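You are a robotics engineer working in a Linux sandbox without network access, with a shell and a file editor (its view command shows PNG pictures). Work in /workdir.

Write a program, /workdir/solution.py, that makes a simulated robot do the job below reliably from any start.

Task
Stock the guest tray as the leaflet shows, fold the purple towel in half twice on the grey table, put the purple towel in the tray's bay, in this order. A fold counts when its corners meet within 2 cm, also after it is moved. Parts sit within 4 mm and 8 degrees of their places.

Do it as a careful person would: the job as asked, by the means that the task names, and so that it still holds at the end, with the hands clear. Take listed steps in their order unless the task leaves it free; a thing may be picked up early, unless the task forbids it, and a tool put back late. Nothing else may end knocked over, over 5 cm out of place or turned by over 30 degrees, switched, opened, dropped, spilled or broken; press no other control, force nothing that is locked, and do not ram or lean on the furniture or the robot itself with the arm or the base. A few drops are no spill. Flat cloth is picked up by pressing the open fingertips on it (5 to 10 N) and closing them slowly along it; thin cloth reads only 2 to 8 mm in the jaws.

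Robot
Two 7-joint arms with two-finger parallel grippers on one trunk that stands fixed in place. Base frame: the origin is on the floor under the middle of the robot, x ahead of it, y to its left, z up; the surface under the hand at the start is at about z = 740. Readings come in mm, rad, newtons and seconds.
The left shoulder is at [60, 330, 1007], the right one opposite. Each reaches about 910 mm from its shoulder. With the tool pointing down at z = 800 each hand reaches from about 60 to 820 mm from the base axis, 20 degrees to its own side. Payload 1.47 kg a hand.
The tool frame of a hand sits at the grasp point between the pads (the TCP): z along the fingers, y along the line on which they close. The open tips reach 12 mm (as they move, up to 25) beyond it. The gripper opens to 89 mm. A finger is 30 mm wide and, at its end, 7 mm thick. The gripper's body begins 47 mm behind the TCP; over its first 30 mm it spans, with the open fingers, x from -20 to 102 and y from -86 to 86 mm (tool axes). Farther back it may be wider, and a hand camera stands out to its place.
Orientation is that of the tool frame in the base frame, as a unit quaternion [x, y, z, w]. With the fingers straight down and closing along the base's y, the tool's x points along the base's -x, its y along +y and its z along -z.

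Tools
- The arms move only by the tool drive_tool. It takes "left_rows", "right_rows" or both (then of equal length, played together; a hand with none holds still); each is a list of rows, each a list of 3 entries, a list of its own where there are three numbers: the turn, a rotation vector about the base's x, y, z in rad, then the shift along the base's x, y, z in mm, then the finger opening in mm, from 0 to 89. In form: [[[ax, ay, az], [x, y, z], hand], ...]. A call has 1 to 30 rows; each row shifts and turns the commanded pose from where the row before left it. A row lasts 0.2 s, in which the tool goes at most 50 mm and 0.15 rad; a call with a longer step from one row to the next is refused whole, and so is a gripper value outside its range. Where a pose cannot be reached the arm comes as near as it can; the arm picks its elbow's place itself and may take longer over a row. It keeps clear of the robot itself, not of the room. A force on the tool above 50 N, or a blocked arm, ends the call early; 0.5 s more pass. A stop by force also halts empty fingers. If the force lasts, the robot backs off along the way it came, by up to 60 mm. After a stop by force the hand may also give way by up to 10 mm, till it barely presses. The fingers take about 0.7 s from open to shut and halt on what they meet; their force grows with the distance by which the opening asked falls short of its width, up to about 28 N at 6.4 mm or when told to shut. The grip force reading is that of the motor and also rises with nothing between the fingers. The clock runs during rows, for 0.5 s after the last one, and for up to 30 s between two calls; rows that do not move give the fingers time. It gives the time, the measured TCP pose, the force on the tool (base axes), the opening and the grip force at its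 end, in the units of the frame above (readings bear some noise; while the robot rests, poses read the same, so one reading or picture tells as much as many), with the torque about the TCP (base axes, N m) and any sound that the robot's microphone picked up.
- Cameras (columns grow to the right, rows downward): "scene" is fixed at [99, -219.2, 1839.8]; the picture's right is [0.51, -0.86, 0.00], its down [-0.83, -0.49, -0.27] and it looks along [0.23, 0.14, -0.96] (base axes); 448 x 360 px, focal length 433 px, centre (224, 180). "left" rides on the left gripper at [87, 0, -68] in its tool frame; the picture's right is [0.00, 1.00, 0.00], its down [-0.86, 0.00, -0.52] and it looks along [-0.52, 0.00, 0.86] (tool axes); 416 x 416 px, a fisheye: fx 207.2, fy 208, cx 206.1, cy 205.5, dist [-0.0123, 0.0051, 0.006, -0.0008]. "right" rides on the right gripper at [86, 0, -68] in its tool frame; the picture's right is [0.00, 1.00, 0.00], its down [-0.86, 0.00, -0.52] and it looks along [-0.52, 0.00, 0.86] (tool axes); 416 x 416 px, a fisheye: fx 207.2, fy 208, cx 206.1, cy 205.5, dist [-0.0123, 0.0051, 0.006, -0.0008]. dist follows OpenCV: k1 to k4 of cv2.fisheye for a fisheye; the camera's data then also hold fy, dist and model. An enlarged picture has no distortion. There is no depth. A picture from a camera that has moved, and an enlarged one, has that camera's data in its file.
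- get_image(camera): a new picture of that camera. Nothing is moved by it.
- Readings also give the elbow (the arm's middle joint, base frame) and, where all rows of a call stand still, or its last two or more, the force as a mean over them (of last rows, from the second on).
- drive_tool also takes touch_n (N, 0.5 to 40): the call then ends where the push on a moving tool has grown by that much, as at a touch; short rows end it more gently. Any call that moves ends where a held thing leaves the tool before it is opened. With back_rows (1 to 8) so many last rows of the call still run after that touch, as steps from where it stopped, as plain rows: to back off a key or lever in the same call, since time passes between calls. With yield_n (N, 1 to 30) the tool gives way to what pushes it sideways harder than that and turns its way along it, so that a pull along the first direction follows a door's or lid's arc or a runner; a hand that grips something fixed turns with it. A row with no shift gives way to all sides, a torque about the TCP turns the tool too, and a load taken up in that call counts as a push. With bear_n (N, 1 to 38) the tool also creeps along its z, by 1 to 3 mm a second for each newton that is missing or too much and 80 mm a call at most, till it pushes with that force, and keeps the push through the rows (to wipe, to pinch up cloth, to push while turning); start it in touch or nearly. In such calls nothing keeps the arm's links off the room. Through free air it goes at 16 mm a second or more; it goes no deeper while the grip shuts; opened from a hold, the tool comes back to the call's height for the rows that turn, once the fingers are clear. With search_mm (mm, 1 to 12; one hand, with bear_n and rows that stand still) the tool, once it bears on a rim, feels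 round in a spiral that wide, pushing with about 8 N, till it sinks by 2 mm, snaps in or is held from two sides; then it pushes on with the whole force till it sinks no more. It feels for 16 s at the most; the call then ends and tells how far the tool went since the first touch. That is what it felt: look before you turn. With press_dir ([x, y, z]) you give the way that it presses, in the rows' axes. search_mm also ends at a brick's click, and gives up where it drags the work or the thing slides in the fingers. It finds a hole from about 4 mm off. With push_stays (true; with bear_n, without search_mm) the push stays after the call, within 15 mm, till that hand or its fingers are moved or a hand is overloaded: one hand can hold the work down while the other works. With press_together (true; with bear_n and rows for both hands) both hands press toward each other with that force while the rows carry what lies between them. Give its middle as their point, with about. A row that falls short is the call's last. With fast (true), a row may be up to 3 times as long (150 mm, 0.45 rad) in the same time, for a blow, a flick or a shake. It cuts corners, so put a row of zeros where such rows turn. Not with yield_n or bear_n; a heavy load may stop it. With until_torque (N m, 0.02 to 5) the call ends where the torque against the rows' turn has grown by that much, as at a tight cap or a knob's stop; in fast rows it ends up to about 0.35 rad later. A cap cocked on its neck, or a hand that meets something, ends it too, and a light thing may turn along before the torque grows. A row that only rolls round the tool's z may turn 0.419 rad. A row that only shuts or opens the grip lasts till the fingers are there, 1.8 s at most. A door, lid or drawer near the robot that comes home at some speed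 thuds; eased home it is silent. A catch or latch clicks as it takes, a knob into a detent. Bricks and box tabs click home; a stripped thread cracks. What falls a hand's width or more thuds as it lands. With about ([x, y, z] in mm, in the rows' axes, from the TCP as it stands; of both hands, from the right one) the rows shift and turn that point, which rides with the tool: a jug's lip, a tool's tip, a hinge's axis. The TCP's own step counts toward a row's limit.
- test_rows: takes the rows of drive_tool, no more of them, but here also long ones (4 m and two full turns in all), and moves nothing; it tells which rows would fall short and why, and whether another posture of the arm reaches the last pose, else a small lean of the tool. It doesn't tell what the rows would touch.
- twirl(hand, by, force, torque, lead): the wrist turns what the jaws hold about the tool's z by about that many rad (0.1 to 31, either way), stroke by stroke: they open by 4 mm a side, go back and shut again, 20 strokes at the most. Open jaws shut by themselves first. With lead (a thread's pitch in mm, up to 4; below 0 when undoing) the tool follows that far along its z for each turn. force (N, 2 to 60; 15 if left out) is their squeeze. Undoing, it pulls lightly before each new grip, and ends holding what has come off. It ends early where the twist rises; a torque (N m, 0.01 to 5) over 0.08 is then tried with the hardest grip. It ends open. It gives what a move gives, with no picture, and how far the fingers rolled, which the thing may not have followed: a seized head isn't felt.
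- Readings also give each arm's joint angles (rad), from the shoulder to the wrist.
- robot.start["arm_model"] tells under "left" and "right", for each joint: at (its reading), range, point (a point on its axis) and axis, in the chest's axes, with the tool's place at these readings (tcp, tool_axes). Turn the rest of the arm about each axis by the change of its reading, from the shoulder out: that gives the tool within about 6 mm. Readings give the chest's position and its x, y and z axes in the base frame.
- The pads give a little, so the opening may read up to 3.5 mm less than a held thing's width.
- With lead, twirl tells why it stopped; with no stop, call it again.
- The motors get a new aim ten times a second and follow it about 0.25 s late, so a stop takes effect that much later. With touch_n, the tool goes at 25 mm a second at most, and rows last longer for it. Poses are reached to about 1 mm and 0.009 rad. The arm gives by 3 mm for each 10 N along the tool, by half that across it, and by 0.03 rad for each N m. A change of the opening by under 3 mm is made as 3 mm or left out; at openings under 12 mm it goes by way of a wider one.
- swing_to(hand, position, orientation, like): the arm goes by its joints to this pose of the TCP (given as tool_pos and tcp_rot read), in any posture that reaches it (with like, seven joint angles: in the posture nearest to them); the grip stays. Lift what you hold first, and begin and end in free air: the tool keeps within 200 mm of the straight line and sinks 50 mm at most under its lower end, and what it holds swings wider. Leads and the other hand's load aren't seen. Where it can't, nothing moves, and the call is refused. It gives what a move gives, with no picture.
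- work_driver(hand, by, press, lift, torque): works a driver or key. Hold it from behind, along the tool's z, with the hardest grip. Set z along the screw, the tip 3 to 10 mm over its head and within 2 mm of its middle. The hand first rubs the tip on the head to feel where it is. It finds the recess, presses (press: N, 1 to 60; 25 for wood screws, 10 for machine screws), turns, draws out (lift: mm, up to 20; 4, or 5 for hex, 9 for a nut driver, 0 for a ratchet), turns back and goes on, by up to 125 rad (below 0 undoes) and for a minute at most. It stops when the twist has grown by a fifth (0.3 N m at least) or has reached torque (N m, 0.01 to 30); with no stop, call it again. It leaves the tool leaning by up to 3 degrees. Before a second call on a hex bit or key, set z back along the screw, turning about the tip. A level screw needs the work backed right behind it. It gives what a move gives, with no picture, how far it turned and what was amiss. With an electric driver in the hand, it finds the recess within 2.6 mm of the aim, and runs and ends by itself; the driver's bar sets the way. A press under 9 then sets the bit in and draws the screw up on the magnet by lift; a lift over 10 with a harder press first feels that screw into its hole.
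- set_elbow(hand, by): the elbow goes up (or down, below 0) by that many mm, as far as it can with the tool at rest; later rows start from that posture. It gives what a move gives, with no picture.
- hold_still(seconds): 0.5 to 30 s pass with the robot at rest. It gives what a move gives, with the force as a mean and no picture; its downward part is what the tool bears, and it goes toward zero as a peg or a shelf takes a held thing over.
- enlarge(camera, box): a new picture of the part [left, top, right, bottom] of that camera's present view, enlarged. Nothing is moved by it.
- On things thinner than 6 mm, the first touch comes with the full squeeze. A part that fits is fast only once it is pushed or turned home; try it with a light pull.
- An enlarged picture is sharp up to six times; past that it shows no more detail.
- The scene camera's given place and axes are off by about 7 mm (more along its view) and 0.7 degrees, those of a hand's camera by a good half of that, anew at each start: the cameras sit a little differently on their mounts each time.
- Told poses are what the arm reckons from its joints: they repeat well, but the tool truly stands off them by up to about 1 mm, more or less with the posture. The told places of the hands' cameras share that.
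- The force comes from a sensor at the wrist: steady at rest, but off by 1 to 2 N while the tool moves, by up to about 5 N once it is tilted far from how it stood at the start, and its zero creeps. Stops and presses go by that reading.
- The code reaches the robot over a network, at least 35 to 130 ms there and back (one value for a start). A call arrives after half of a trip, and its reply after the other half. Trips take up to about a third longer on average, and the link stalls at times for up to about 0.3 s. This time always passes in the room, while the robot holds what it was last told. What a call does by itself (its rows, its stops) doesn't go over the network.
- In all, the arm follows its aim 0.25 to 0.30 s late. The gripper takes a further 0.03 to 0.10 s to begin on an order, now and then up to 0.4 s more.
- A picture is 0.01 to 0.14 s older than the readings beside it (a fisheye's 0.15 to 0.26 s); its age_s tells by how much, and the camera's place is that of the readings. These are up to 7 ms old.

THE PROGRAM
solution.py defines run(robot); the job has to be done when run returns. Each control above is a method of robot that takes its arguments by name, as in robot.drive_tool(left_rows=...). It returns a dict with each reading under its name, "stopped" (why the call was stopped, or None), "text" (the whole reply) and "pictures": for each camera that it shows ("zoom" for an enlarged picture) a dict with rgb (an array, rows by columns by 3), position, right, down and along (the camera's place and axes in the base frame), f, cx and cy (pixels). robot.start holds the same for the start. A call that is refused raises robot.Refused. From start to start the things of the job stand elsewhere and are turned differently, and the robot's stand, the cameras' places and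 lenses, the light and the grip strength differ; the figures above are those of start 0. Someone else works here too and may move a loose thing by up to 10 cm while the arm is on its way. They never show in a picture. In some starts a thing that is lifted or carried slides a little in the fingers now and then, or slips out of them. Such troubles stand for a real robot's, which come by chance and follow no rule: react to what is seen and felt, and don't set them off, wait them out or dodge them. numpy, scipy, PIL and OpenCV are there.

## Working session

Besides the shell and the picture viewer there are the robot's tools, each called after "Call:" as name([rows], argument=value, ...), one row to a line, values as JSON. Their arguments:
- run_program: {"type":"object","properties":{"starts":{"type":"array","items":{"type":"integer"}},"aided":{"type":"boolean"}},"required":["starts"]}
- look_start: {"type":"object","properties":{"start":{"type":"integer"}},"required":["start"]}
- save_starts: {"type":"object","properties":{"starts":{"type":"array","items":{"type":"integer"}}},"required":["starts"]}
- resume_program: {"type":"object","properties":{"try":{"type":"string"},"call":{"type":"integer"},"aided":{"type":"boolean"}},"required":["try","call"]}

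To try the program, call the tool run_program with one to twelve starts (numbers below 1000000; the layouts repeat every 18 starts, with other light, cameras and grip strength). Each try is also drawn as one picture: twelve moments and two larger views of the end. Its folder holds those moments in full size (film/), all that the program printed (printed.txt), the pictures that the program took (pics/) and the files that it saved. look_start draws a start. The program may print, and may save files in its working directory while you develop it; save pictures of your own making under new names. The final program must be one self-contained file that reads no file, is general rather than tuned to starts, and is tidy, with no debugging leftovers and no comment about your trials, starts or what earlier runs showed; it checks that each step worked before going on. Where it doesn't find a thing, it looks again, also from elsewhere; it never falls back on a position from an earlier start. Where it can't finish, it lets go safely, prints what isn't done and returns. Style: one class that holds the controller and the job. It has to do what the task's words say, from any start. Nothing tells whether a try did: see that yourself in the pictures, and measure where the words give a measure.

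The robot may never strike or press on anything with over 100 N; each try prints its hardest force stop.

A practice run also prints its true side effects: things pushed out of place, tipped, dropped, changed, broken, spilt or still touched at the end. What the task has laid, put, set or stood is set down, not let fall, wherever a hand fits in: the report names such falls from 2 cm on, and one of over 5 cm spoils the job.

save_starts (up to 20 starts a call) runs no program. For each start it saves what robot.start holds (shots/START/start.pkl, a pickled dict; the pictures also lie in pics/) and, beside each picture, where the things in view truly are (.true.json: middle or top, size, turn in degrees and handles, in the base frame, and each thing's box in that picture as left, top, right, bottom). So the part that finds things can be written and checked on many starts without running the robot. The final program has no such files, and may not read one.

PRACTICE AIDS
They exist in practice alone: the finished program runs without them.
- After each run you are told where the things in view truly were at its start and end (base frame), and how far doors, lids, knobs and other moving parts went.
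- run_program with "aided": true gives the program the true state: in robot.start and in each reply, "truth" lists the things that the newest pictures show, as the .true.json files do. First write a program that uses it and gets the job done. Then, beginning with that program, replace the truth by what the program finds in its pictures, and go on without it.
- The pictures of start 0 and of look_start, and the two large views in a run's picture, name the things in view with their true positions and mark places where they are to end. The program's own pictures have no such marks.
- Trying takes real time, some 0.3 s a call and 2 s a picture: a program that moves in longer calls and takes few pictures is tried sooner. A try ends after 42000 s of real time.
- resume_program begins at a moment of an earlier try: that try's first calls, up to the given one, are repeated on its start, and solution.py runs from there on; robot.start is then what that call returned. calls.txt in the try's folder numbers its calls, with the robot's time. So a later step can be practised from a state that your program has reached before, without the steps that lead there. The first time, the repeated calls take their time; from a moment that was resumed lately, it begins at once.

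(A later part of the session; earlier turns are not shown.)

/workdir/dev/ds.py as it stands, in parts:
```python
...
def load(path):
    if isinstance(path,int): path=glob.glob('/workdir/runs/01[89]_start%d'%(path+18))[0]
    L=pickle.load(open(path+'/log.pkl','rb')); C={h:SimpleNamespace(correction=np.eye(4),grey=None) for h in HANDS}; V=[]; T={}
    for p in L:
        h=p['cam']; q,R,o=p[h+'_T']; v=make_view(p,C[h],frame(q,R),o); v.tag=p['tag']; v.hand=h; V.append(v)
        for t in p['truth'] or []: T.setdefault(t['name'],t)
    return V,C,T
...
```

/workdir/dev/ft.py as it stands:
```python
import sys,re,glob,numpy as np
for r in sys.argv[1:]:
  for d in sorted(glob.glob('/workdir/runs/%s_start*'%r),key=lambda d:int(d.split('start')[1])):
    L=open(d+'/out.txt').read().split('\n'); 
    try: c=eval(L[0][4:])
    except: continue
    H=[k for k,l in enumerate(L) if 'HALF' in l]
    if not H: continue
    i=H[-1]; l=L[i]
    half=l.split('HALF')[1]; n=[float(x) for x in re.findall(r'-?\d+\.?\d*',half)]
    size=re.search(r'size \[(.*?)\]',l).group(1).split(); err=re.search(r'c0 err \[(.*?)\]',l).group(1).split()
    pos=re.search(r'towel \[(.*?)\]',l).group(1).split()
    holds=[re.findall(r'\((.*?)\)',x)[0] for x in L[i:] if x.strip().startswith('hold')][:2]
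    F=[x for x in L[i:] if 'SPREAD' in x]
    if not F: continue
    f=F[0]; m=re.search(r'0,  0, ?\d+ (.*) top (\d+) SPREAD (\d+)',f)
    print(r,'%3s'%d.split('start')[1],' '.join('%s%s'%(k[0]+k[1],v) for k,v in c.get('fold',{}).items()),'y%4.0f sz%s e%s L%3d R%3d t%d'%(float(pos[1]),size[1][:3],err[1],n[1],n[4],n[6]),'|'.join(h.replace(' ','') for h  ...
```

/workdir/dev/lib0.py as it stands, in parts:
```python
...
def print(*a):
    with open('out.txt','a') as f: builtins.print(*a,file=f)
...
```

```bash
cd /workdir; grep -h "plan \|TROUBLE\|^END" runs/06*_start22/out.txt runs/0[3-6]*_start4/out.txt | tail -40 | cut -c1-160; python3 - <<'EOF'
import pickle,numpy as np
np.set_printoptions(precision=2,suppress=True)
w=pickle.load(open('/workdir/dev/world4.pkl','rb'))
for k,v in w.items(): print(k,v[:3,3],v[:3,2])
EOF
```

```text
   plan dish right direct cost 0.4 w56/16 lean/swivel [ 0.   0.6  0.  -1.3]
   plan rack left [345.   45.  748.5] cost 4.4 w44/16 lean/swivel [ 0.2 -0.5  0.  -0.5]
   plan rack right direct cost 0.4 w44/16 lean/swivel [ 0.   0.9  0.  -1.3]
   plan rack right direct cost 5.3 w70/16 lean/swivel [0.1 0.3 0.2 0.3]
   plan soap left [360.  30. 757.] cost 4.3 w40/16 lean/swivel [0.  1.6 0.  0.8]
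   plan soap right direct cost 0.1 w62/16 lean/swivel [0.  0.7 0.  0.3]
   plan yellow right direct cost 0.0 w28/16 lean/swivel [ 0.  -0.1  0.  -0.2]
   plan pink left [345. 165. 790.] cost 17.5 w28/16 lean/swivel [ 0.8 -1.7  0.8 -1. ]
  !! TROUBLE RuntimeError('stopped in row 1 (left hand): the arm was blocked (forearm on something outside); the commanded pose is now the measured one')
   plan pink left [345. 165. 790.] cost 13.8 w28/10 lean/swivel [ 1.  -1.5  0.6 -1.2]
   plan pink right direct cost 0.1 w28/16 lean/swivel [0.1 0.5 0.  0.5]
   plan green right direct cost 0.0 w28/16 lean/swivel [ 0.  -0.4  0.  -0.5]
  !! TROUBLE RuntimeError('stopped in row 19 (right hand): the held thing left the tool; the commanded pose is now the measured one')
   plan green right direct cost 6.1 w28/16 lean/swivel [0.6 1.8 1.  1.6]
  !! TROUBLE RuntimeError('stopped in row 9 (right hand): the held thing left the tool; the commanded pose is now the measured one')
   plan green right [345. 165. 763.] cost 14.2 w28/16 lean/swivel [0.  0.4 0.  1.3]
   plan green right direct cost 6.8 w28/16 lean/swivel [ 0.6  1.3  1.1 -1.2]
  !! TROUBLE RuntimeError('the green is not between the fingers')
   plan green right direct cost 6.8 w28/16 lean/swivel [ 0.6  1.3  1.1 -1.1]
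  !! TROUBLE RuntimeError('stopped in row 5 (right hand): the held thing left the tool; the commanded pose is now the measured one')
   plan green right direct cost 14.8 w28/16 lean/swivel [ 0.5  1.4  1.2 -1.2]
   plan mug right direct cost 0.6 w57/16 lean/swivel [ 0.   0.1  0.  -0. ]
END t868 calls 462 pics 129 cpu 105 left bulges 578 527
   plan dish left [390. -15. 753.] cost 4.2 w56/16 lean/swivel [ 0.1 -0.9  0.  -0.8]
   plan dish right direct cost 0.5 w56/16 lean/swivel [ 0.1  0.8  0.  -1.3]
   plan rack left [375.    0.  748.5] cost 4.4 w44/16 lean/swivel [ 0.2 -0.5  0.  -0.5]
   plan rack right direct cost 0.1 w70/16 lean/swivel [ 0.  -0.5  0.   0.3]
   plan soap left [390.   0. 757.] cost 4.3 w40/16 lean/swivel [0.  1.6 0.  1. ]
  !! TROUBLE RuntimeError('the soap is not between the fingers')
   plan soap left [390.   0. 757.] cost 4.0 w62/16 lean/swivel [ 0.  -0.2  0.  -0.3]
   plan soap right direct cost 0.3 w40/16 lean/swivel [ 0.  -0.3  0.  -1.3]
   plan yellow right direct cost 0.0 w28/16 lean/swivel [ 0.  -0.1  0.  -0. ]
   plan pink left [405.  45. 758.] cost 27.8 w28/10 lean/swivel [ 0.5  1.6  0.3 -1.4]
   plan pink right direct cost 8.5 w28/16 lean/swivel [0.6 0.2 1.  2.1]
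   plan green right direct cost 0.0 w28/16 lean/swivel [ 0.  -0.4  0.  -0.5]
  !! TROUBLE RuntimeError('stopped in row 6 (right hand): the held thing left the tool; the commanded pose is now the measured one')
   plan green left [405.  45. 758.] cost 12.8 w28/16 lean/swivel [ 0.  -1.6  0.   1.2]
   plan green right direct cost 9.2 w28/16 lean/swivel [ 0.8 -0.3  0.8  1.5]
   plan mug right direct cost 0.6 w57/16 lean/swivel [0.  0.1 0.  0. ]
END t764 calls 383 pics 107 cpu 115 left bulges 552 527
tray [ 456.51 -363.39  740.  ] [ 0. -0.  1.]
leaflet [ 616. -120.  740.] [0. 0. 1.]
yellow [438.58  98.8  785.  ] [-0. -0.  1.]
pink [350.44 211.2  763.  ] [ 0.25  0.97 -0.  ]
green [270.1  225.42 790.  ] [ 0. -0.  1.]
mug [433.87 211.73 790.  ] [-0.  0.  1.]
soap [313.26 290.75 762.  ] [0. 0. 1.]
dish [284.62 386.35 758.  ] [ 0. -0.  1.]
rack [441.01 402.82 752.14] [ 0.22 -0.01  0.98]
board [352.89 278.76 740.  ] [-0.  0.  1.]
towel [406.83   5.61 740.  ] [0. 0. 1.]grep: runs/06*_start22/out.txt: No such file or directory
```

Call:
run_program(starts=[54,55,56,58,59,60,61,62,65,67,69,233], aided=true)

```text
start 54: the program ran to its end; ended at 508 s after 321 calls; force stops 0; side effects: none; picture: runs/064_start54/film.png
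truly, at the start (base frame, mm): bamboo guest tray middle [435.0, -358.0, 752.0], turned 82.0 degrees; white soap dish middle [318.0, 406.0, 758.0], turned -135.0 degrees; bamboo soap rack middle [438.0, 376.0, 753.0], turned -111.0 degrees; orange guest soap middle [297.0, 317.0, 762.0], turned -6.0 degrees; blue tooth mug middle [398.0, 227.0, 790.0], turned -92.0 degrees; green guest bottle middle [308.0, 241.0, 790.0], turned -2.0 degrees; pink guest bottle middle [328.0, 195.0, 790.0], turned 175.0 degrees; yellow guest bottle middle [390.0, 157.0, 790.0], turned -3.0 degrees; purple towel middle [426.0, 19.0, 743.0], its own corners [[256.0, 148.0, 754.0], [248.0, -98.0, 743.0], [592.0, -106.0, 743.0], [603.0, 135.0, 744.0]], 100% lying open; grey table top [645.0, -20.0, 740.0], turned -90.0 degrees; tray's bay top [428.0, -412.0, 747.0], turned 82.0 degrees; toiletries board middle [356.0, 289.0, 744.0], turned -92.0 degrees; guest tray leaflet middle [712.0, -112.0, 873.0], turned -90.0 degrees
truly, at the end (base frame, mm): bamboo guest tray middle [435.0, -358.0, 752.0], turned 82.0 degrees; white soap dish middle [532.0, -282.0, 768.0], turned 82.0 degrees; bamboo soap rack middle [533.0, -283.0, 767.0], turned -97.0 degrees; orange guest soap middle [528.0, -282.0, 785.0], turned -97.0 degrees; blue tooth mug middle [453.0, -271.0, 788.0], turned -140.0 degrees; green guest bottle middle [380.0, -297.0, 788.0], turned -59.0 degrees; pink guest bottle middle [346.0, -257.0, 788.0], turned 129.0 degrees; yellow guest bottle middle [390.0, -228.0, 788.0], turned -42.0 degrees; purple towel middle [422.0, -415.0, 763.0], its own corners [[361.0, -351.0, 750.0], [352.0, -352.0, 771.0], [361.0, -339.0, 759.0], [363.0, -346.0, 755.0]], 27% lying open; grey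 table top [645.0, -20.0, 740.0], turned -90.0 degrees; tray's bay top [428.0, -412.0, 747.0], turned 82.0 degrees; toiletries board middle [356.0, 289.0, 744.0], turned -92.0 degrees

start 55: the program ran to its end; ended at 608 s after 385 calls; force stops 0; side effects: none; picture: runs/064_start55/film.png
truly, at the start (base frame, mm): bamboo guest tray middle [473.0, -526.0, 752.0], turned 17.0 degrees; white soap dish middle [354.0, 349.0, 758.0], turned 50.0 degrees; bamboo soap rack middle [444.0, 246.0, 753.0], turned -93.0 degrees; orange guest soap middle [375.0, 219.0, 762.0], turned -3.0 degrees; blue tooth mug middle [401.0, 135.0, 790.0], turned -139.0 degrees; green guest bottle middle [319.0, 114.0, 790.0], turned 174.0 degrees; pink guest bottle middle [359.0, 66.0, 790.0], turned 172.0 degrees; yellow guest bottle middle [480.0, 401.0, 754.0], turned -3.0 degrees; purple towel middle [492.0, -101.0, 743.0], its own corners [[322.0, 28.0, 743.0], [315.0, -220.0, 743.0], [658.0, -226.0, 743.0], [666.0, 15.0, 756.0]], 100% lying open; grey table top [695.0, -120.0, 740.0], turned -90.0 degrees; tray's bay top [421.0, -542.0, 747.0], turned 17.0 degrees; guest tray leaflet middle [760.0, -170.0, 873.0], turned -90.0 degrees; toiletries board middle [395.0, 214.0, 744.0], turned -93.0 degrees
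truly, at the end (base frame, mm): bamboo guest tray middle [473.0, -526.0, 752.0], turned 17.0 degrees; white soap dish middle [583.0, -582.0, 768.0], turned 18.0 degrees; bamboo soap rack middle [582.0, -583.0, 767.0], turned -163.0 degrees; orange guest soap middle [581.0, -582.0, 785.0], turned -163.0 degrees; blue tooth mug middle [558.0, -506.0, 788.0], turned -85.0 degrees; green guest bottle middle [505.0, -452.0, 788.0], turned 87.0 degrees; pink guest bottle middle [526.0, -403.0, 788.0], turned 82.0 degrees; yellow guest bottle middle [572.0, -430.0, 788.0], turned -164.0 degrees; purple towel middle [418.0, -540.0, 762.0], its own corners [[453.0, -459.0, 750.0], [450.0, -455.0, 774.0], [463.0, -456.0, 759.0], [463.0, -456.0, 753.0]], 26% lying open; grey table top [695.0, -120.0, 740.0], turned -90.0 degrees; tray's bay top [421.0, -542.0, 747.0], turned 17.0 degrees; toiletries board middle [395.0, 214.0, 744.0], turned -93.0 degrees

start 56: the program ran to its end; ended at 539 s after 325 calls; force stops 0; side effects: none; picture: runs/064_start56/film.png
truly, at the start (base frame, mm): bamboo guest tray middle [413.0, -373.0, 752.0], turned 180.0 degrees; white soap dish middle [303.0, 369.0, 758.0], turned 134.0 degrees; bamboo soap rack middle [401.0, 270.0, 753.0], turned -91.0 degrees; orange guest soap middle [308.0, 262.0, 762.0], turned -1.0 degrees; blue tooth mug middle [412.0, 176.0, 790.0], turned -144.0 degrees; green guest bottle middle [282.0, 205.0, 790.0], turned -107.0 degrees; pink guest bottle middle [285.0, 107.0, 790.0], turned 176.0 degrees; yellow guest bottle middle [333.0, 108.0, 790.0], turned 13.0 degrees; purple towel middle [410.0, -89.0, 743.0], its own corners [[235.0, 36.0, 743.0], [236.0, -212.0, 743.0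], [579.0, -210.0, 743.0], [584.0, 31.0, 744.0]], 100% lying open; grey table top [645.0, -70.0, 740.0], turned -90.0 degrees; tray's bay top [468.0, -374.0, 747.0], turned 180.0 degrees; toiletries board middle [353.0, 236.0, 744.0], turned -91.0 degrees; guest tray leaflet middle [712.0, -99.0, 873.0], turned -90.0 degrees
truly, at the end (base frame, mm): bamboo guest tray middle [413.0, -373.0, 752.0], turned 180.0 degrees; white soap dish middle [327.0, -288.0, 768.0], turned -1.0 degrees; bamboo soap rack middle [327.0, -288.0, 767.0], turned 179.0 degrees; orange guest soap middle [327.0, -285.0, 785.0], turned 0.0 degrees; blue tooth mug middle [327.0, -368.0, 788.0], turned 151.0 degrees; green guest bottle middle [361.0, -436.0, 788.0], turned 166.0 degrees; pink guest bottle middle [325.0, -474.0, 788.0], turned 81.0 degrees; yellow guest bottle middle [291.0, -434.0, 788.0], turned -64.0 degrees; purple towel middle [466.0, -369.0, 762.0], its own corners [[527.0, -302.0, 750.0], [518.0, -292.0, 774.0], [534.0, -301.0, 760.0], [532.0, -303.0, 755.0]], 26% lying open; grey table top [645.0, -70.0, 740.0], turned -90.0 degrees; tray's bay top [468.0, -374.0, 747.0], turned 180.0 degrees; toiletries board middle [353.0, 236.0, 744.0], turned -91.0 degrees

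start 58: the program ran to its end; ended at 725 s after 482 calls; force stops 0; side effects: none; picture: runs/064_start58/film.png
truly, at the start (base frame, mm): bamboo guest tray middle [454.0, -364.0, 752.0], turned -94.0 degrees; white soap dish middle [285.0, 385.0, 758.0], turned 141.0 degrees; bamboo soap rack middle [441.0, 402.0, 753.0], turned 159.0 degrees; orange guest soap middle [314.0, 290.0, 762.0], turned 82.0 degrees; blue tooth mug middle [434.0, 211.0, 790.0], turned -103.0 degrees; green guest bottle middle [271.0, 225.0, 790.0], turned 128.0 degrees; pink guest bottle middle [351.0, 210.0, 763.0], turned -14.0 degrees; yellow guest bottle middle [439.0, 99.0, 786.0], turned 3.0 degrees; purple towel middle [409.0, 6.0, 744.0], its own corners [[270.0, 164.0, 753.0], [216.0, -76.0, 743.0], [547.0, -149.0, 743.0], [596.0, 85.0, 744.0]], 99% lying open; grey table top [645.0, -70.0, 740.0], turned -90.0 degrees; tray's bay top [458.0, -309.0, 747.0], turned -94.0 degrees; guest tray leaflet middle [710.0, -120.0, 873.0], turned -90.0 degrees; toiletries board middle [353.0, 278.0, 744.0], turned -91.0 degrees
truly, at the end (base frame, mm): bamboo guest tray middle [454.0, -364.0, 752.0], turned -94.0 degrees; white soap dish middle [361.0, -444.0, 768.0], turned -94.0 degrees; bamboo soap rack middle [363.0, -444.0, 767.0], turned -93.0 degrees; orange guest soap middle [363.0, -445.0, 785.0], turned -94.0 degrees; blue tooth mug middle [434.0, 211.0, 790.0], turned -103.0 degrees; green guest bottle middle [509.0, 150.0, 781.0], turned 104.0 degrees; pink guest bottle middle [363.0, 211.0, 763.0], turned 167.0 degrees; yellow guest bottle middle [507.0, -491.0, 788.0], turned -68.0 degrees; purple towel middle [410.0, 6.0, 744.0],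 its own corners [[269.0, 164.0, 753.0], [218.0, -76.0, 743.0], [547.0, -149.0, 743.0], [596.0, 85.0, 744.0]], 99% lying open; grey table top [645.0, -70.0, 740.0], turned -90.0 degrees; tray's bay top [458.0, -309.0, 747.0], turned -94.0 degrees; toiletries board middle [354.0, 278.0, 744.0], turned -91.0 degrees
Not done: stock the tray, fold the towel, put the towel in the bay (the pink is not in its place: it found no way there; nothing moved).

start 59: the program ran to its end; ended at 572 s after 355 calls; force stops 0; side effects: none; picture: runs/064_start59/film.png
truly, at the start (base frame, mm): bamboo guest tray middle [490.0, -386.0, 752.0], turned -174.0 degrees; white soap dish middle [343.0, 423.0, 758.0], turned -40.0 degrees; bamboo soap rack middle [352.0, 227.0, 753.0], turned 136.0 degrees; orange guest soap middle [305.0, 338.0, 760.0], turned -6.0 degrees; blue tooth mug middle [482.0, 390.0, 790.0], turned 20.0 degrees; green guest bottle middle [389.0, 330.0, 790.0], turned 67.0 degrees; pink guest bottle middle [470.0, 508.0, 754.0], turned 180.0 degrees; yellow guest bottle middle [367.0, 98.0, 758.0], turned -179.0 degrees; purple towel middle [500.0, -7.0, 744.0], its own corners [[326.0, 116.0, 743.0], [327.0, -131.0, 743.0], [666.0, -126.0, 756.0], [667.0, 115.0, 759.0]], 100% lying open; grey table top [695.0, -20.0, 740.0], turned -90.0 degrees; tray's bay top [544.0, -380.0, 747.0], turned -174.0 degrees; toiletries board middle [400.0, 310.0, 744.0], turned -90.0 degrees; guest tray leaflet middle [760.0, -70.0, 873.0], turned -90.0 degrees
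truly, at the end (base frame, mm): bamboo guest tray middle [490.0, -387.0, 752.0], turned -174.0 degrees; white soap dish middle [396.0, -310.0, 768.0], turned -175.0 degrees; bamboo soap rack middle [394.0, -310.0, 767.0], turned 5.0 degrees; orange guest soap middle [395.0, -311.0, 785.0], turned 6.0 degrees; blue tooth mug middle [403.0, -391.0, 788.0], turned -79.0 degrees; green guest bottle middle [444.0, -453.0, 788.0], turned -95.0 degrees; pink guest bottle middle [413.0, -497.0, 788.0], turned -124.0 degrees; yellow guest bottle middle [375.0, -460.0, 788.0], turned 40.0 degrees; purple towel middle [542.0, -373.0, 761.0], its own corners [[592.0, -297.0, 750.0], [589.0, -292.0, 775.0], [605.0, -297.0, 759.0], [600.0, -296.0, 754.0]], 28% lying open; grey table top [695.0, -20.0, 740.0], turned -90.0 degrees; tray's bay top [544.0, -381.0, 747.0], turned -174.0 degrees; toiletries board middle [400.0, 310.0, 744.0], turned -90.0 degrees

start 60: the program ran to its end; ended at 575 s after 358 calls; force stops 0; side effects: none; picture: runs/064_start60/film.png
truly, at the start (base frame, mm): bamboo guest tray middle [457.0, -470.0, 752.0], turned -85.0 degrees; white soap dish middle [419.0, 293.0, 758.0], turned -161.0 degrees; bamboo soap rack middle [309.0, 304.0, 750.0], turned -78.0 degrees; orange guest soap middle [355.0, 185.0, 762.0], turned 0.0 degrees; blue tooth mug middle [463.0, 112.0, 790.0], turned -104.0 degrees; green guest bottle middle [346.0, 83.0, 790.0], turned -167.0 degrees; pink guest bottle middle [371.0, 11.0, 790.0], turned -77.0 degrees; yellow guest bottle middle [430.0, -54.0, 758.0], turned 0.0 degrees; purple towel middle [466.0, -153.0, 743.0], its own corners [[302.0, -15.0, 743.0], [283.0, -262.0, 743.0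], [625.0, -286.0, 743.0], [649.0, -46.0, 744.0]], 100% lying open; grey table top [695.0, -170.0, 740.0], turned -90.0 degrees; tray's bay top [453.0, -415.0, 747.0], turned -85.0 degrees; toiletries board middle [400.0, 160.0, 744.0], turned -90.0 degrees; guest tray leaflet middle [760.0, -220.0, 873.0], turned -90.0 degrees
truly, at the end (base frame, mm): bamboo guest tray middle [457.0, -470.0, 752.0], turned -85.0 degrees; white soap dish middle [379.0, -565.0, 768.0], turned 95.0 degrees; bamboo soap rack middle [380.0, -564.0, 767.0], turned 95.0 degrees; orange guest soap middle [380.0, -565.0, 785.0], turned -86.0 degrees; blue tooth mug middle [461.0, -558.0, 788.0], turned 171.0 degrees; green guest bottle middle [523.0, -516.0, 788.0], turned -117.0 degrees; pink guest bottle middle [566.0, -549.0, 788.0], turned -152.0 degrees; yellow guest bottle middle [530.0, -587.0, 788.0], turned -73.0 degrees; purple towel middle [459.0, -415.0, 761.0], its own corners [[533.0, -460.0, 750.0], [540.0, -461.0, 776.0], [536.0, -475.0, 755.0], [539.0, -470.0, 751.0]], 27% lying open; grey table top [695.0, -170.0, 740.0], turned -90.0 degrees; tray's bay top [453.0, -415.0, 747.0], turned -85.0 degrees; toiletries board middle [400.0, 160.0, 744.0], turned -90.0 degrees

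start 61: the program ran to its end; ended at 640 s after 399 calls; force stops 0; side effects: none; picture: runs/064_start61/film.png
truly, at the start (base frame, mm): bamboo guest tray middle [421.0, -399.0, 752.0], turned 83.0 degrees; white soap dish middle [412.0, 462.0, 757.0], turned 143.0 degrees; bamboo soap rack middle [432.0, 352.0, 753.0], turned 112.0 degrees; orange guest soap middle [315.0, 331.0, 762.0], turned 0.0 degrees; blue tooth mug middle [406.0, 247.0, 790.0], turned -90.0 degrees; green guest bottle middle [255.0, 388.0, 781.0], turned 140.0 degrees; pink guest bottle middle [334.0, 211.0, 790.0], turned 12.0 degrees; yellow guest bottle middle [399.0, 89.0, 758.0], turned -175.0 degrees; purple towel middle [406.0, 30.0, 744.0], its own corners [[262.0, 184.0, 751.0], [212.0, -58.0, 742.0], [550.0, -120.0, 743.0], [599.0, 117.0, 744.0]], 100% lying open; grey table top [645.0, -20.0, 740.0], turned -90.0 degrees; tray's bay top [414.0, -453.0, 747.0], turned 83.0 degrees; toiletries board middle [360.0, 306.0, 744.0], turned -90.0 degrees; guest tray leaflet middle [710.0, -70.0, 873.0], turned -90.0 degrees
truly, at the end (base frame, mm): bamboo guest tray middle [421.0, -399.0, 752.0], turned 83.0 degrees; white soap dish middle [515.0, -321.0, 768.0], turned 83.0 degrees; bamboo soap rack middle [516.0, -322.0, 767.0], turned 83.0 degrees; orange guest soap middle [516.0, -321.0, 785.0], turned -96.0 degrees; blue tooth mug middle [437.0, -313.0, 788.0], turned -149.0 degrees; green guest bottle middle [366.0, -340.0, 788.0], turned 41.0 degrees; pink guest bottle middle [329.0, -300.0, 788.0], turned -47.0 degrees; yellow guest bottle middle [374.0, -269.0, 788.0], turned 150.0 degrees; purple towel middle [406.0, -454.0, 761.0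], its own corners [[342.0, -392.0, 750.0], [340.0, -388.0, 773.0], [345.0, -378.0, 757.0], [348.0, -380.0, 752.0]], 27% lying open; grey table top [645.0, -20.0, 740.0], turned -90.0 degrees; tray's bay top [414.0, -453.0, 747.0], turned 83.0 degrees; toiletries board middle [360.0, 306.0, 744.0], turned -90.0 degrees

start 62: the program ran to its end; ended at 627 s after 415 calls; force stops 0; side effects: none; picture: runs/064_start62/film.png
truly, at the start (base frame, mm): bamboo guest tray middle [472.0, -346.0, 752.0], turned 112.0 degrees; white soap dish middle [387.0, 452.0, 758.0], turned -107.0 degrees; bamboo soap rack middle [448.0, 345.0, 753.0], turned -90.0 degrees; orange guest soap middle [307.0, 332.0, 760.0], turned -1.0 degrees; blue tooth mug middle [445.0, 250.0, 790.0], turned -90.0 degrees; green guest bottle middle [531.0, 173.0, 754.0], turned 92.0 degrees; pink guest bottle middle [362.0, 268.0, 790.0], turned -133.0 degrees; yellow guest bottle middle [440.0, 180.0, 790.0], turned 0.0 degrees; purple towel middle [499.0, -6.0, 744.0], its own corners [[326.0, 119.0, 743.0], [325.0, -129.0, 743.0], [665.0, -127.0, 754.0], [668.0, 114.0, 760.0]], 100% lying open; grey table top [695.0, -20.0, 740.0], turned -90.0 degrees; tray's bay top [492.0, -397.0, 747.0], turned 112.0 degrees; toiletries board middle [400.0, 310.0, 744.0], turned -90.0 degrees; guest tray leaflet middle [760.0, -70.0, 873.0], turned -90.0 degrees
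truly, at the end (base frame, mm): bamboo guest tray middle [472.0, -346.0, 752.0], turned 112.0 degrees; white soap dish middle [518.0, -233.0, 768.0], turned 112.0 degrees; bamboo soap rack middle [517.0, -233.0, 767.0], turned 111.0 degrees; orange guest soap middle [518.0, -234.0, 785.0], turned -68.0 degrees; blue tooth mug middle [444.0, -263.0, 788.0], turned -85.0 degrees; green guest bottle middle [393.0, -322.0, 788.0], turned 102.0 degrees; pink guest bottle middle [345.0, -304.0, 788.0], turned 161.0 degrees; yellow guest bottle middle [367.0, -256.0, 788.0], turned -46.0 degrees; purple towel middle [499.0, -396.0, 761.0], its own corners [[585.0, -422.0, 750.0], [589.0, -414.0, 775.0], [588.0, -432.0, 760.0], [589.0, -431.0, 754.0]], 27% lying open; grey table top [695.0, -20.0, 740.0], turned -90.0 degrees; tray's bay top [492.0, -397.0, 747.0], turned 112.0 degrees; toiletries board middle [400.0, 310.0, 744.0], turned -90.0 degrees

start 65: the program ran to its end; ended at 636 s after 446 calls; force stops 0; side effects: none; picture: runs/064_start65/film.png
truly, at the start (base frame, mm): bamboo guest tray middle [435.0, -424.0, 752.0], turned 92.0 degrees; white soap dish middle [287.0, 382.0, 758.0], turned -88.0 degrees; bamboo soap rack middle [407.0, 295.0, 753.0], turned -86.0 degrees; orange guest soap middle [314.0, 279.0, 762.0], turned 4.0 degrees; blue tooth mug middle [410.0, 200.0, 790.0], turned -86.0 degrees; green guest bottle middle [235.0, 162.0, 754.0], turned -81.0 degrees; pink guest bottle middle [345.0, 157.0, 790.0], turned 177.0 degrees; yellow guest bottle middle [435.0, 383.0, 790.0], turned -37.0 degrees; purple towel middle [452.0, -45.0, 744.0], its own corners [[276.0, 75.0, 743.0], [282.0, -172.0, 743.0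], [618.0, -161.0, 760.0], [618.0, 80.0, 760.0]], 100% lying open; grey table top [645.0, -70.0, 740.0], turned -90.0 degrees; tray's bay top [437.0, -478.0, 747.0], turned 92.0 degrees; toiletries board middle [361.0, 257.0, 744.0], turned -86.0 degrees; guest tray leaflet middle [710.0, -120.0, 873.0], turned -90.0 degrees
truly, at the end (base frame, mm): bamboo guest tray middle [435.0, -424.0, 752.0], turned 92.0 degrees; white soap dish middle [517.0, -333.0, 768.0], turned 92.0 degrees; bamboo soap rack middle [517.0, -334.0, 767.0], turned -88.0 degrees; orange guest soap middle [517.0, -334.0, 785.0], turned -89.0 degrees; blue tooth mug middle [437.0, -335.0, 788.0], turned -146.0 degrees; green guest bottle middle [372.0, -374.0, 788.0], turned -73.0 degrees; pink guest bottle middle [330.0, -339.0, 788.0], turned 125.0 degrees; yellow guest bottle middle [369.0, -303.0, 788.0], turned -105.0 degrees; purple towel middle [445.0, -474.0, 763.0], its own corners [[513.0, -530.0, 750.0], [523.0, -527.0, 772.0], [513.0, -544.0, 758.0], [512.0, -535.0, 755.0]], 26% lying open; grey table top [645.0, -70.0, 740.0], turned -90.0 degrees; tray's bay top [437.0, -478.0, 747.0], turned 92.0 degrees; toiletries board middle [361.0, 257.0, 744.0], turned -86.0 degrees

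start 67: the program ran to its end; ended at 568 s after 368 calls; force stops 0; side effects: none; picture: runs/064_start67/film.png
truly, at the start (base frame, mm): bamboo guest tray middle [399.0, -321.0, 752.0], turned 96.0 degrees; white soap dish middle [332.0, 475.0, 758.0], turned 3.0 degrees; bamboo soap rack middle [429.0, 415.0, 753.0], turned -178.0 degrees; orange guest soap middle [266.0, 397.0, 761.0], turned 0.0 degrees; blue tooth mug middle [406.0, 307.0, 790.0], turned -87.0 degrees; green guest bottle middle [488.0, 526.0, 754.0], turned 99.0 degrees; pink guest bottle middle [326.0, 275.0, 790.0], turned 137.0 degrees; yellow guest bottle middle [289.0, 220.0, 790.0], turned 34.0 degrees; purple towel middle [451.0, 50.0, 744.0], its own corners [[276.0, 173.0, 743.0], [279.0, -75.0, 743.0], [617.0, -68.0, 757.0], [618.0, 173.0, 760.0]], 100% lying open; grey table top [645.0, 30.0, 740.0], turned -90.0 degrees; tray's bay top [405.0, -375.0, 747.0], turned 96.0 degrees; toiletries board middle [358.0, 364.0, 744.0], turned -87.0 degrees; guest tray leaflet middle [710.0, -20.0, 873.0], turned -90.0 degrees
truly, at the end (base frame, mm): bamboo guest tray middle [399.0, -321.0, 752.0], turned 96.0 degrees; white soap dish middle [474.0, -225.0, 768.0], turned -83.0 degrees; bamboo soap rack middle [474.0, -225.0, 767.0], turned 96.0 degrees; orange guest soap middle [474.0, -224.0, 785.0], turned -83.0 degrees; blue tooth mug middle [395.0, -233.0, 788.0], turned 172.0 degrees; green guest bottle middle [332.0, -276.0, 788.0], turned -55.0 degrees; pink guest bottle middle [289.0, -246.0, 788.0], turned 159.0 degrees; yellow guest bottle middle [323.0, -206.0, 788.0], turned -5.0 degrees; purple towel middle [409.0, -370.0, 763.0], its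 own corners [[490.0, -413.0, 750.0], [495.0, -409.0, 771.0], [487.0, -428.0, 757.0], [489.0, -419.0, 755.0]], 27% lying open; grey table top [645.0, 30.0, 740.0], turned -90.0 degrees; tray's bay top [405.0, -375.0, 747.0], turned 96.0 degrees; toiletries board middle [358.0, 364.0, 744.0], turned -87.0 degrees

start 69: the program ran to its end; ended at 639 s after 390 calls; force stops 0; side effects: none; picture: runs/064_start69/film.png
truly, at the start (base frame, mm): bamboo guest tray middle [405.0, -239.0, 752.0], turned -104.0 degrees; white soap dish middle [342.0, 504.0, 758.0], turned -149.0 degrees; bamboo soap rack middle [441.0, 434.0, 753.0], turned -74.0 degrees; orange guest soap middle [316.0, 405.0, 762.0], turned -2.0 degrees; blue tooth mug middle [387.0, 331.0, 790.0], turned 90.0 degrees; green guest bottle middle [324.0, 317.0, 790.0], turned -95.0 degrees; pink guest bottle middle [283.0, 254.0, 790.0], turned 4.0 degrees; yellow guest bottle middle [379.0, 185.0, 754.0], turned 177.0 degrees; purple towel middle [446.0, 14.0, 746.0], its own corners [[268.0, 132.0, 743.0], [287.0, -113.0, 756.0], [614.0, -101.0, 753.0], [613.0, 140.0, 753.0]], 97% lying open; grey table top [645.0, 30.0, 740.0], turned -90.0 degrees; tray's bay top [418.0, -187.0, 747.0], turned -104.0 degrees; toiletries board middle [360.0, 378.0, 744.0], turned -92.0 degrees; guest tray leaflet middle [710.0, -20.0, 873.0], turned -90.0 degrees
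truly, at the end (base frame, mm): bamboo guest tray middle [405.0, -239.0, 752.0], turned -104.0 degrees; white soap dish middle [300.0, -304.0, 768.0], turned 76.0 degrees; bamboo soap rack middle [302.0, -304.0, 767.0], turned -103.0 degrees; orange guest soap middle [303.0, -303.0, 785.0], turned -104.0 degrees; blue tooth mug middle [380.0, -324.0, 788.0], turned -42.0 degrees; green guest bottle middle [453.0, -304.0, 788.0], turned 159.0 degrees; pink guest bottle middle [483.0, -348.0, 788.0], turned -71.0 degrees; yellow guest bottle middle [436.0, -374.0, 788.0], turned 98.0 degrees; purple towel middle [411.0, -183.0, 762.0], its own corners [[359.0, -108.0, 750.0], [350.0, -115.0, 772.0], [362.0, -99.0, 760.0], [359.0, -104.0, 755.0]], 27% lying open; grey table top [645.0, 30.0, 740.0], turned -90.0 degrees; tray's bay top [418.0, -187.0, 747.0], turned -104.0 degrees; toiletries board middle [360.0, 378.0, 744.0], turned -92.0 degrees

start 233: the program ran to its end; ended at 544 s after 343 calls; force stops 0; side effects: none; picture: runs/064_start233/film.png
truly, at the start (base frame, mm): bamboo guest tray middle [460.0, -461.0, 752.0], turned 6.0 degrees; white soap dish middle [328.0, 403.0, 758.0], turned 161.0 degrees; bamboo soap rack middle [476.0, 386.0, 753.0], turned 23.0 degrees; orange guest soap middle [392.0, 319.0, 762.0], turned 168.0 degrees; blue tooth mug middle [471.0, 238.0, 790.0], turned -79.0 degrees; green guest bottle middle [473.0, 168.0, 790.0], turned -174.0 degrees; pink guest bottle middle [319.0, 116.0, 754.0], turned 102.0 degrees; yellow guest bottle middle [413.0, 167.0, 790.0], turned 47.0 degrees; purple towel middle [490.0, -85.0, 743.0], its own corners [[314.0, 37.0, 743.0], [318.0, -211.0, 743.0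], [660.0, -202.0, 744.0], [661.0, 38.0, 748.0]], 100% lying open; grey table top [695.0, -70.0, 740.0], turned -90.0 degrees; tray's bay top [406.0, -466.0, 747.0], turned 6.0 degrees; toiletries board middle [416.0, 288.0, 744.0], turned -79.0 degrees; guest tray leaflet middle [760.0, -120.0, 873.0], turned -90.0 degrees
truly, at the end (base frame, mm): bamboo guest tray middle [460.0, -461.0, 752.0], turned 6.0 degrees; white soap dish middle [556.0, -537.0, 768.0], turned 6.0 degrees; bamboo soap rack middle [556.0, -536.0, 767.0], turned 7.0 degrees; orange guest soap middle [557.0, -536.0, 785.0], turned 6.0 degrees; blue tooth mug middle [549.0, -457.0, 788.0], turned -172.0 degrees; green guest bottle middle [507.0, -394.0, 788.0], turned 132.0 degrees; pink guest bottle middle [538.0, -350.0, 788.0], turned 138.0 degrees; yellow guest bottle middle [577.0, -388.0, 788.0], turned -12.0 degrees; purple towel middle [401.0, -462.0, 762.0], its own corners [[451.0, -389.0, 750.0], [450.0, -383.0, 775.0], [464.0, -386.0, 758.0], [460.0, -388.0, 753.0]], 26% lying open; grey table top [695.0, -70.0, 740.0], turned -90.0 degrees; tray's bay top [406.0, -466.0, 747.0], turned 6.0 degrees; toiletries board middle [416.0, 288.0, 744.0], turned -79.0 degrees
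```

```bash
cd /workdir; for d in runs/064_start*; do echo "== $d"; grep -h "TROUBLE\|^END" $d/out.txt | cut -c1-170; done; python3 dev/ft.py 064 2>&1 | cut -c1-200
```

```text
== runs/064_start233
END t544 calls 343 pics 89 cpu 30 left bulges 443 456
== runs/064_start54
END t508 calls 321 pics 86 cpu 31 left bulges 505 487
== runs/064_start55
  !! TROUBLE RuntimeError('stopped in row 15 (right hand): the held thing left the tool; the commanded pose is now the measured one')
END t608 calls 385 pics 98 cpu 31 left bulges 385 435
== runs/064_start56
END t539 calls 325 pics 91 cpu 31 left bulges 426 456
== runs/064_start58
  !! TROUBLE Refused('it found no way there; nothing moved')
  !! TROUBLE Refused('it found no way there; nothing moved')
  !! TROUBLE Refused('it found no way there; nothing moved')
  !! TROUBLE Refused('it found no way there; nothing moved')
  !! TROUBLE Refused('it found no way there; nothing moved')
  !! TROUBLE Refused('it found no way there; nothing moved')
  !! TROUBLE Refused('it found no way there; nothing moved')
  !! TROUBLE Refused('it found no way there; nothing moved')
  !! TROUBLE Refused('it found no way there; nothing moved')
  !! TROUBLE Refused('it found no way there; nothing moved')
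  !! TROUBLE RuntimeError('the pink is not in its place: it found no way there; nothing moved')
END t725 calls 482 pics 82 cpu 30 left bulges 512 469
== runs/064_start59
END t572 calls 355 pics 92 cpu 29 left bulges 480 488
== runs/064_start60
  !! TROUBLE RuntimeError('stopped in row 17 (right hand): the held thing left the tool; the commanded pose is now the measured one')
END t575 calls 358 pics 91 cpu 31 left bulges 403 408
== runs/064_start61
END t640 calls 399 pics 96 cpu 32 left bulges 561 595
== runs/064_start62
  !! TROUBLE RuntimeError('stopped in row 3 (right hand): the held thing left the tool; the commanded pose is now the measured one')
  !! TROUBLE RuntimeError('the green is gone')
END t627 calls 415 pics 100 cpu 33 left bulges 477 490
== runs/064_start65
  !! TROUBLE Refused('it found no way there; nothing moved')
END t636 calls 446 pics 98 cpu 34 left bulges 423 459
== runs/064_start67
END t568 calls 368 pics 92 cpu 29 left bulges 533 554
== runs/064_start69
END t639 calls 390 pics 95 cpu 30 left bulges 571 520
064  54  y   1 sz249 e3.3 L  3 R 11 t18 9.9,24.1,772|8.3,19.9,794 >   2,  2, 8   2, 14,13   0,  0,26 S 15
064  55  y-103 sz249 e3.5 L  5 R 13 t18 8.4,27.2,772|7.2,24.1,794 >   0,  5, 8   2, 12,13   7,  0,28 S 14
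064  56  y -72 sz250 e5.3 L  5 R 12 t18 12.0,23.4,771|11.2,20.9,794 >   0,  4, 9   0,  9,14   0, -4,27 S 14
064  59  y  -8 sz251 e2.9 L  4 R 12 t17 8.0,25.8,773|7.2,23.4,793 >   3,  3, 8   4, 10,13   3, -3,27 S 14
064  60  y-155 sz251 e4.1 L  6 R 16 t18 8.1,25.2,771|7.0,22.8,794 >   1,  6, 8   6, 11,12  10,  1,27 S 13
064  61  y  -4 sz253 e7.8 L  8 R 13 t17 8.1,24.8,772|7.3,21.7,793 >   6,  8, 7   7, 12,13   8,  1,27 S 14
064  62  y  -9 sz251 e4.1 L  5 R 14 t21 8.4,27.1,772|7.2,23.2,795 >   3,  5, 7   4,  7,13   4, -5,27 S 13
064  65  y -46 sz248 e1.3 L  2 R  9 t17 8.3,27.6,773|8.3,26.6,794 >   0,  0, 9   2, 14,13   0,  0,27 S 15
064  67  y   7 sz248 e3.8 L  2 R 10 t16 8.1,28.3,773|7.5,27.3,794 >   1,  1, 8   5, 17,13   1,  2,26 S 19
064  69  y  84 sz249 e-0.8 L  2 R  8 t17 8.8,27.8,770|8.4,26.7,793 >   0,  2, 9   5,  9,15   1, -7,27 S 18
064 233  y -80 sz251 e8.3 L  8 R 12 t19 8.1,27.9,773|6.8,25.6,794 >   2,  6, 8   0, 12,13   5,  1,26 S 13
```

```bash
cd /workdir; awk '/^stock pink/,0' runs/064_start58/out.txt | cut -c1-190 | head -150
```

```text
stock pink [t278 c193 cpu21]
   plan green right [510. 150. 781.] cost 4.6 w28/16 lean/swivel [ 0.  -0.4  0.  -0.4]
 pick  [t278 c194 cpu22]
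    pic42 green [272.1 226.  792. ] yaw -10 r0.67 err [1.1 2.  2. ] tilt 0/0 yaw 0.0
     touch False [ 0.4  0.4 -0.1] [-0.5 -2.9 -3.2] F [-0.2, 0.2, -0.2]
    grip 18 -> 27.5 24N [272.2 226.5 820.2] F [-0.1, 0.4, 0.1]
 put False [t291 c200 cpu22]
    pic43 green [506.6 149.2 798.7] yaw -30 r0.68 err [-0.4  0.2 -0.3] tilt 2/0 yaw 0.0
    hold change [-3.  -0.3  2. ] [ 0.4  2.3 -0. ]
     servo False [-0.3  0.1  0.4] [ 5.2  0.1 -0.1] F [-0.2, 0.1, -0.8]
      stop: stopped in row 11 (right hand): the force on the tool changed by as mu
     touch True [0.2 0.7 6.3] [ 3.5 -2.2 -2. ] F [0.1, 0.2, 0.2]
    grip 36 -> 35.5 0N [514.3 151.2 811.3] F [-0.1, 0.3, -0.2]
    grip 89 -> 88.8 0N [514.8 152.1 871.2] F [-0.2, 0.6, -0.5]
    pic44 green [511.2 151.3 782.9] yaw -27 r0.69 err [2.2 1.3 1.9] tilt 0/0 yaw 0.0
    misfit [571.5   5.1   0.5] False
   plan pink left [405.  45. 758.] cost 22.8 w28/16 lean/swivel [ 0.5 -1.4  0.4  1.5]
 pick  [t309 c211 cpu22]
  swing left [t310 c212 cpu22]
    pic45 pink [349.8 210.8 763. ] yaw -14 r0.72 err [-1.2  0.8 -0. ] tilt 90/90 yaw 0.0
     touch False [-0.1  0.5 -0.5] [-6.3  0.8  0.8] F [0.2, -0.1, 0.1]
    grip 18 -> 27.5 23N [342.5 212.1 785.7] F [0.4, -0.2, 0.3]
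 put False [t322 c219 cpu22]
  swing left [t324 c221 cpu22]
  !! TROUBLE Refused('it found no way there; nothing moved')
 let_go left [t324 c222 cpu22]
      stop: stopped in row 22 (left hand): the force on the tool changed by as muc
     touch True [ 0.8  0.5 18.6] [-0.3 -2.7 -0.4] F [0.0, -0.1, 0.1]
    grip 40 -> 39.5 0N [342.9 212.7 785.5] F [0.3, -0.1, 0.0]
 search pink left [t338 c226 cpu22]
  swing left [t339 c227 cpu22]
  swing left [t343 c231 cpu22]
  swing left [t347 c235 cpu23]
    pic48 pink [348.  210.6 761.3] yaw -38 r0.57 err [-1.  -0.4 -1.7] tilt 91/90 yaw 0.0
   plan pink left [405.  45. 758.] cost 22.7 w28/16 lean/swivel [ 0.5 -1.4  0.4  1.5]
 pick  [t351 c239 cpu23]
  swing left [t353 c240 cpu23]
    pic49 pink [348.4 212.  763. ] yaw -14 r0.71 err [-0.6  1.   0. ] tilt 90/90 yaw 0.0
     touch False [-0.3 -0.7 -0.8] [ 1.6  3.7 -1.5] F [0.0, 0.1, 0.2]
    grip 18 -> 28.0 26N [341.  212.9 785.7] F [0.4, 0.0, 0.3]
 put False [t365 c247 cpu23]
  swing left [t366 c249 cpu23]
  !! TROUBLE Refused('it found no way there; nothing moved')
 let_go left [t366 c250 cpu23]
      stop: stopped in row 22 (left hand): the force on the tool changed by as muc
     touch True [ 0.5  0.  18.7] [-3.2  0.3  1. ] F [0.2, 0.2, 0.4]
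    grip 40 -> 39.5 0N [341.7 212.8 785.7] F [0.1, 0.0, 0.1]
 search pink left [t380 c254 cpu23]
  swing left [t382 c255 cpu23]
  swing left [t386 c259 cpu23]
  swing left [t390 c263 cpu23]
    pic52 pink [354.4 210.3 761.3] yaw -27 r0.57 err [-0.6  0.3 -1.7] tilt 91/90 yaw 0.0
   plan pink left [405.  45. 758.] cost 23.9 w28/16 lean/swivel [ 0.5 -1.4  0.4  1.5]
 pick  [t393 c267 cpu24]
  swing left [t395 c268 cpu24]
    pic53 pink [354.1 211.  763. ] yaw -14 r0.73 err [-0.9  1.  -0. ] tilt 90/90 yaw 0.0
     touch False [ 0.3 -0.2 -0.6] [-0.3 -2.9 -3.5] F [0.2, 0.0, 0.2]
    grip 18 -> 27.5 23N [347.2 211.5 785.6] F [0.1, 0.2, 0.0]
 put False [t407 c275 cpu24]
  swing left [t408 c277 cpu24]
  !! TROUBLE Refused('it found no way there; nothing moved')
 let_go left [t408 c278 cpu24]
      stop: stopped in row 22 (left hand): the force on the tool changed by as muc
     touch True [ 0.9  0.5 18.6] [ 0.8 -1.5  1.5] F [-0.6, 0.1, 1.2]
    grip 40 -> 39.5 0N [347.2 211.8 785.6] F [0.3, 0.0, 0.0]
 search pink left [t423 c282 cpu24]
  swing left [t424 c283 cpu24]
  swing left [t427 c287 cpu24]
  swing left [t432 c291 cpu24]
    pic56 pink [354.  210.6 761.4] yaw -5 r0.58 err [-1.  -0.4 -1.6] tilt 90/90 yaw 0.0
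   plan pink left [405.  45. 758.] cost 23.7 w28/16 lean/swivel [ 0.5 -1.4  0.3  1.5]
 pick  [t435 c295 cpu25]
  swing left [t437 c296 cpu25]
    pic57 pink [354.3 211.6 763. ] yaw -14 r0.71 err [-0.7  0.6  0. ] tilt 90/90 yaw 0.0
     touch False [-0.7  0.6  0.4] [-2.8 -1.2 -6.3] F [-0.2, 0.1, -0.2]
    grip 18 -> 27.5 25N [346.7 213.1 786.7] F [0.1, 0.0, 0.1]
 put False [t449 c303 cpu25]
  swing left [t451 c305 cpu25]
  !! TROUBLE Refused('it found no way there; nothing moved')
 let_go left [t451 c306 cpu25]
      stop: stopped in row 24 (left hand): the force on the tool changed by as muc
     touch True [ 0.9 -1.  19.6] [ 1.7 -1.5 -1.5] F [-0.4, 0.1, 0.9]
    grip 40 -> 39.5 0N [348.  212.8 786.6] F [0.1, 0.3, -0.2]
 search pink left [t465 c310 cpu25]
  swing left [t466 c311 cpu25]
  swing left [t470 c315 cpu25]
  swing left [t474 c319 cpu25]
    pic60 pink [354.9 210.  761.3] yaw -27 r0.57 err [-1.1 -0.  -1.7] tilt 90/90 yaw 0.0
   plan pink left [405.  45. 758.] cost 24.0 w28/16 lean/swivel [ 0.5 -1.4  0.4  1.5]
 pick  [t478 c323 cpu26]
  swing left [t480 c324 cpu26]
    pic61 pink [355.3 210.6 763. ] yaw -14 r0.72 err [-0.7  0.6  0. ] tilt 90/90 yaw 0.0
     touch False [ 0.8 -1.   0.5] [ 0.5 -5.8 -0.2] F [0.1, 0.1, 0.0]
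    grip 18 -> 27.5 25N [347.5 210.4 786.6] F [-0.4, 0.3, -0.1]
 put False [t492 c331 cpu26]
  swing left [t493 c333 cpu26]
  !! TROUBLE Refused('it found no way there; nothing moved')
 let_go left [t493 c334 cpu26]
      stop: stopped in row 22 (left hand): the force on the tool changed by as muc
     touch True [ 0.8 -0.1 19.6] [ 2.7 -0.7  1.7] F [0.0, 0.5, 1.0]
    grip 40 -> 39.5 0N [348.2 211.1 786.6] F [0.2, 0.2, -0.2]
 search pink left [t507 c338 cpu26]
  swing left [t508 c339 cpu26]
  swing left [t512 c343 cpu26]
  swing left [t516 c347 cpu26]
    pic64 pink [355.8 210.6 761.4] yaw -29 r0.58 err [-1.2 -0.4 -1.6] tilt 90/90 yaw 0.0
   plan pink left [405.  45. 758.] cost 24.3 w28/16 lean/swivel [ 0.5 -1.4  0.4  1.5]
 pick  [t520 c351 cpu27]
  swing left [t522 c352 cpu27]
    pic65 pink [355.7 211.8 763. ] yaw -14 r0.72 err [-1.3  0.8  0. ] tilt 90/90 yaw 0.0
     touch False [-0.3 -0.4  0.1] [-6.5 -1.5 -2. ] F [0.0, 0.0, 0.1]
    grip 18 -> 27.5 24N [348.2 212.2 786.3] F [0.0, 0.3, 0.0]
 put False [t534 c359 cpu27]
  swing left [t535 c361 cpu27]
  !! TROUBLE Refused('it found no way there; nothing moved')
 let_go left [t535 c362 cpu27]
      stop: stopped in row 22 (left hand): the force on the tool changed by as muc
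     touch True [ 0.3  0.9 19.3] [ 1.2 -1.5  0. ] F [0.0, 0.4, -0.1]
    grip 40 -> 39.5 0N [348.5 212.6 786.3] F [-0.1, 0.1, -0.1]
 search pink left [t549 c366 cpu27]
  swing left [t550 c367 cpu27]
  swing left [t554 c371 cpu27]
  swing left [t559 c375 cpu27]
    pic68 pink [355.5 211.  761.4] yaw 162 r0.57 err [-1.5 -0.  -1.6] tilt 90/90 yaw 0.0
   plan pink left [405.  45. 758.] cost 24.3 w28/16 lean/swivel [ 0.5 -1.4  0.3  1.5]
 pick  [t562 c379 cpu28]
  swing left [t564 c380 cpu28]
    pic69 pink [355.5 211.9 763. ] yaw -13 r0.73 err [-1.5  0.9 -0. ] tilt 90/90 yaw 0.0
     touch False [-0.2  0.1 -0.4] [2.9 3.7 1.8] F [-0.2, 0.1, 0.0]
    grip 18 -> 27.5 24N [348.2 212.8 785.9] F [-0.1, 0.2, 0.1]
 put False [t576 c387 cpu28]
  swing left [t578 c389 cpu28]
  !! TROUBLE Refused('it found no way there; nothing moved')
 let_go left [t578 c390 cpu28]
      stop: stopped in row 22 (left hand): the force on the tool changed by as muc
     touch True [ 0.3  0.2 19. ] [1.5 1.2 0.5] F [-0.8, 0.4, 1.6]
    grip 40 -> 39.5 0N [348.1 212.8 786. ] F [-0.2, 0.6, -0.1]
 search pink left [t592 c394 cpu28]
  swing left [t593 c395 cpu28]
  swing left [t597 c399 cpu28]
  swing left [t601 c403 cpu28]
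    pic72 pink [355.2 211.7 761.6] yaw 156 r0.59 err [-0.8 -0.3 -1.4] tilt 89/90 yaw 0.0
   plan pink left [405.  45. 758.] cost 24.1 w28/16 lean/swivel [ 0.5 -1.4  0.3  1.5]
 pick  [t604 c407 cpu29]
  swing left [t606 c408 cpu29]
    pic73 pink [355.  212.7 763. ] yaw -13 r0.72 err [-1.   0.7  0. ] tilt 90/90 yaw 0.0
     touch False [ 0.1 -0.5  0.7] [-3.6  0.5  0. ] F [-0.2, 0.0, -0.3]
    grip 18 -> 27.5 23N [348.  213.3 787.1] F [-0.3, 0.1, -0.2]
 put False [t619 c415 cpu29]
  swing left [t620 c417 cpu29]
```

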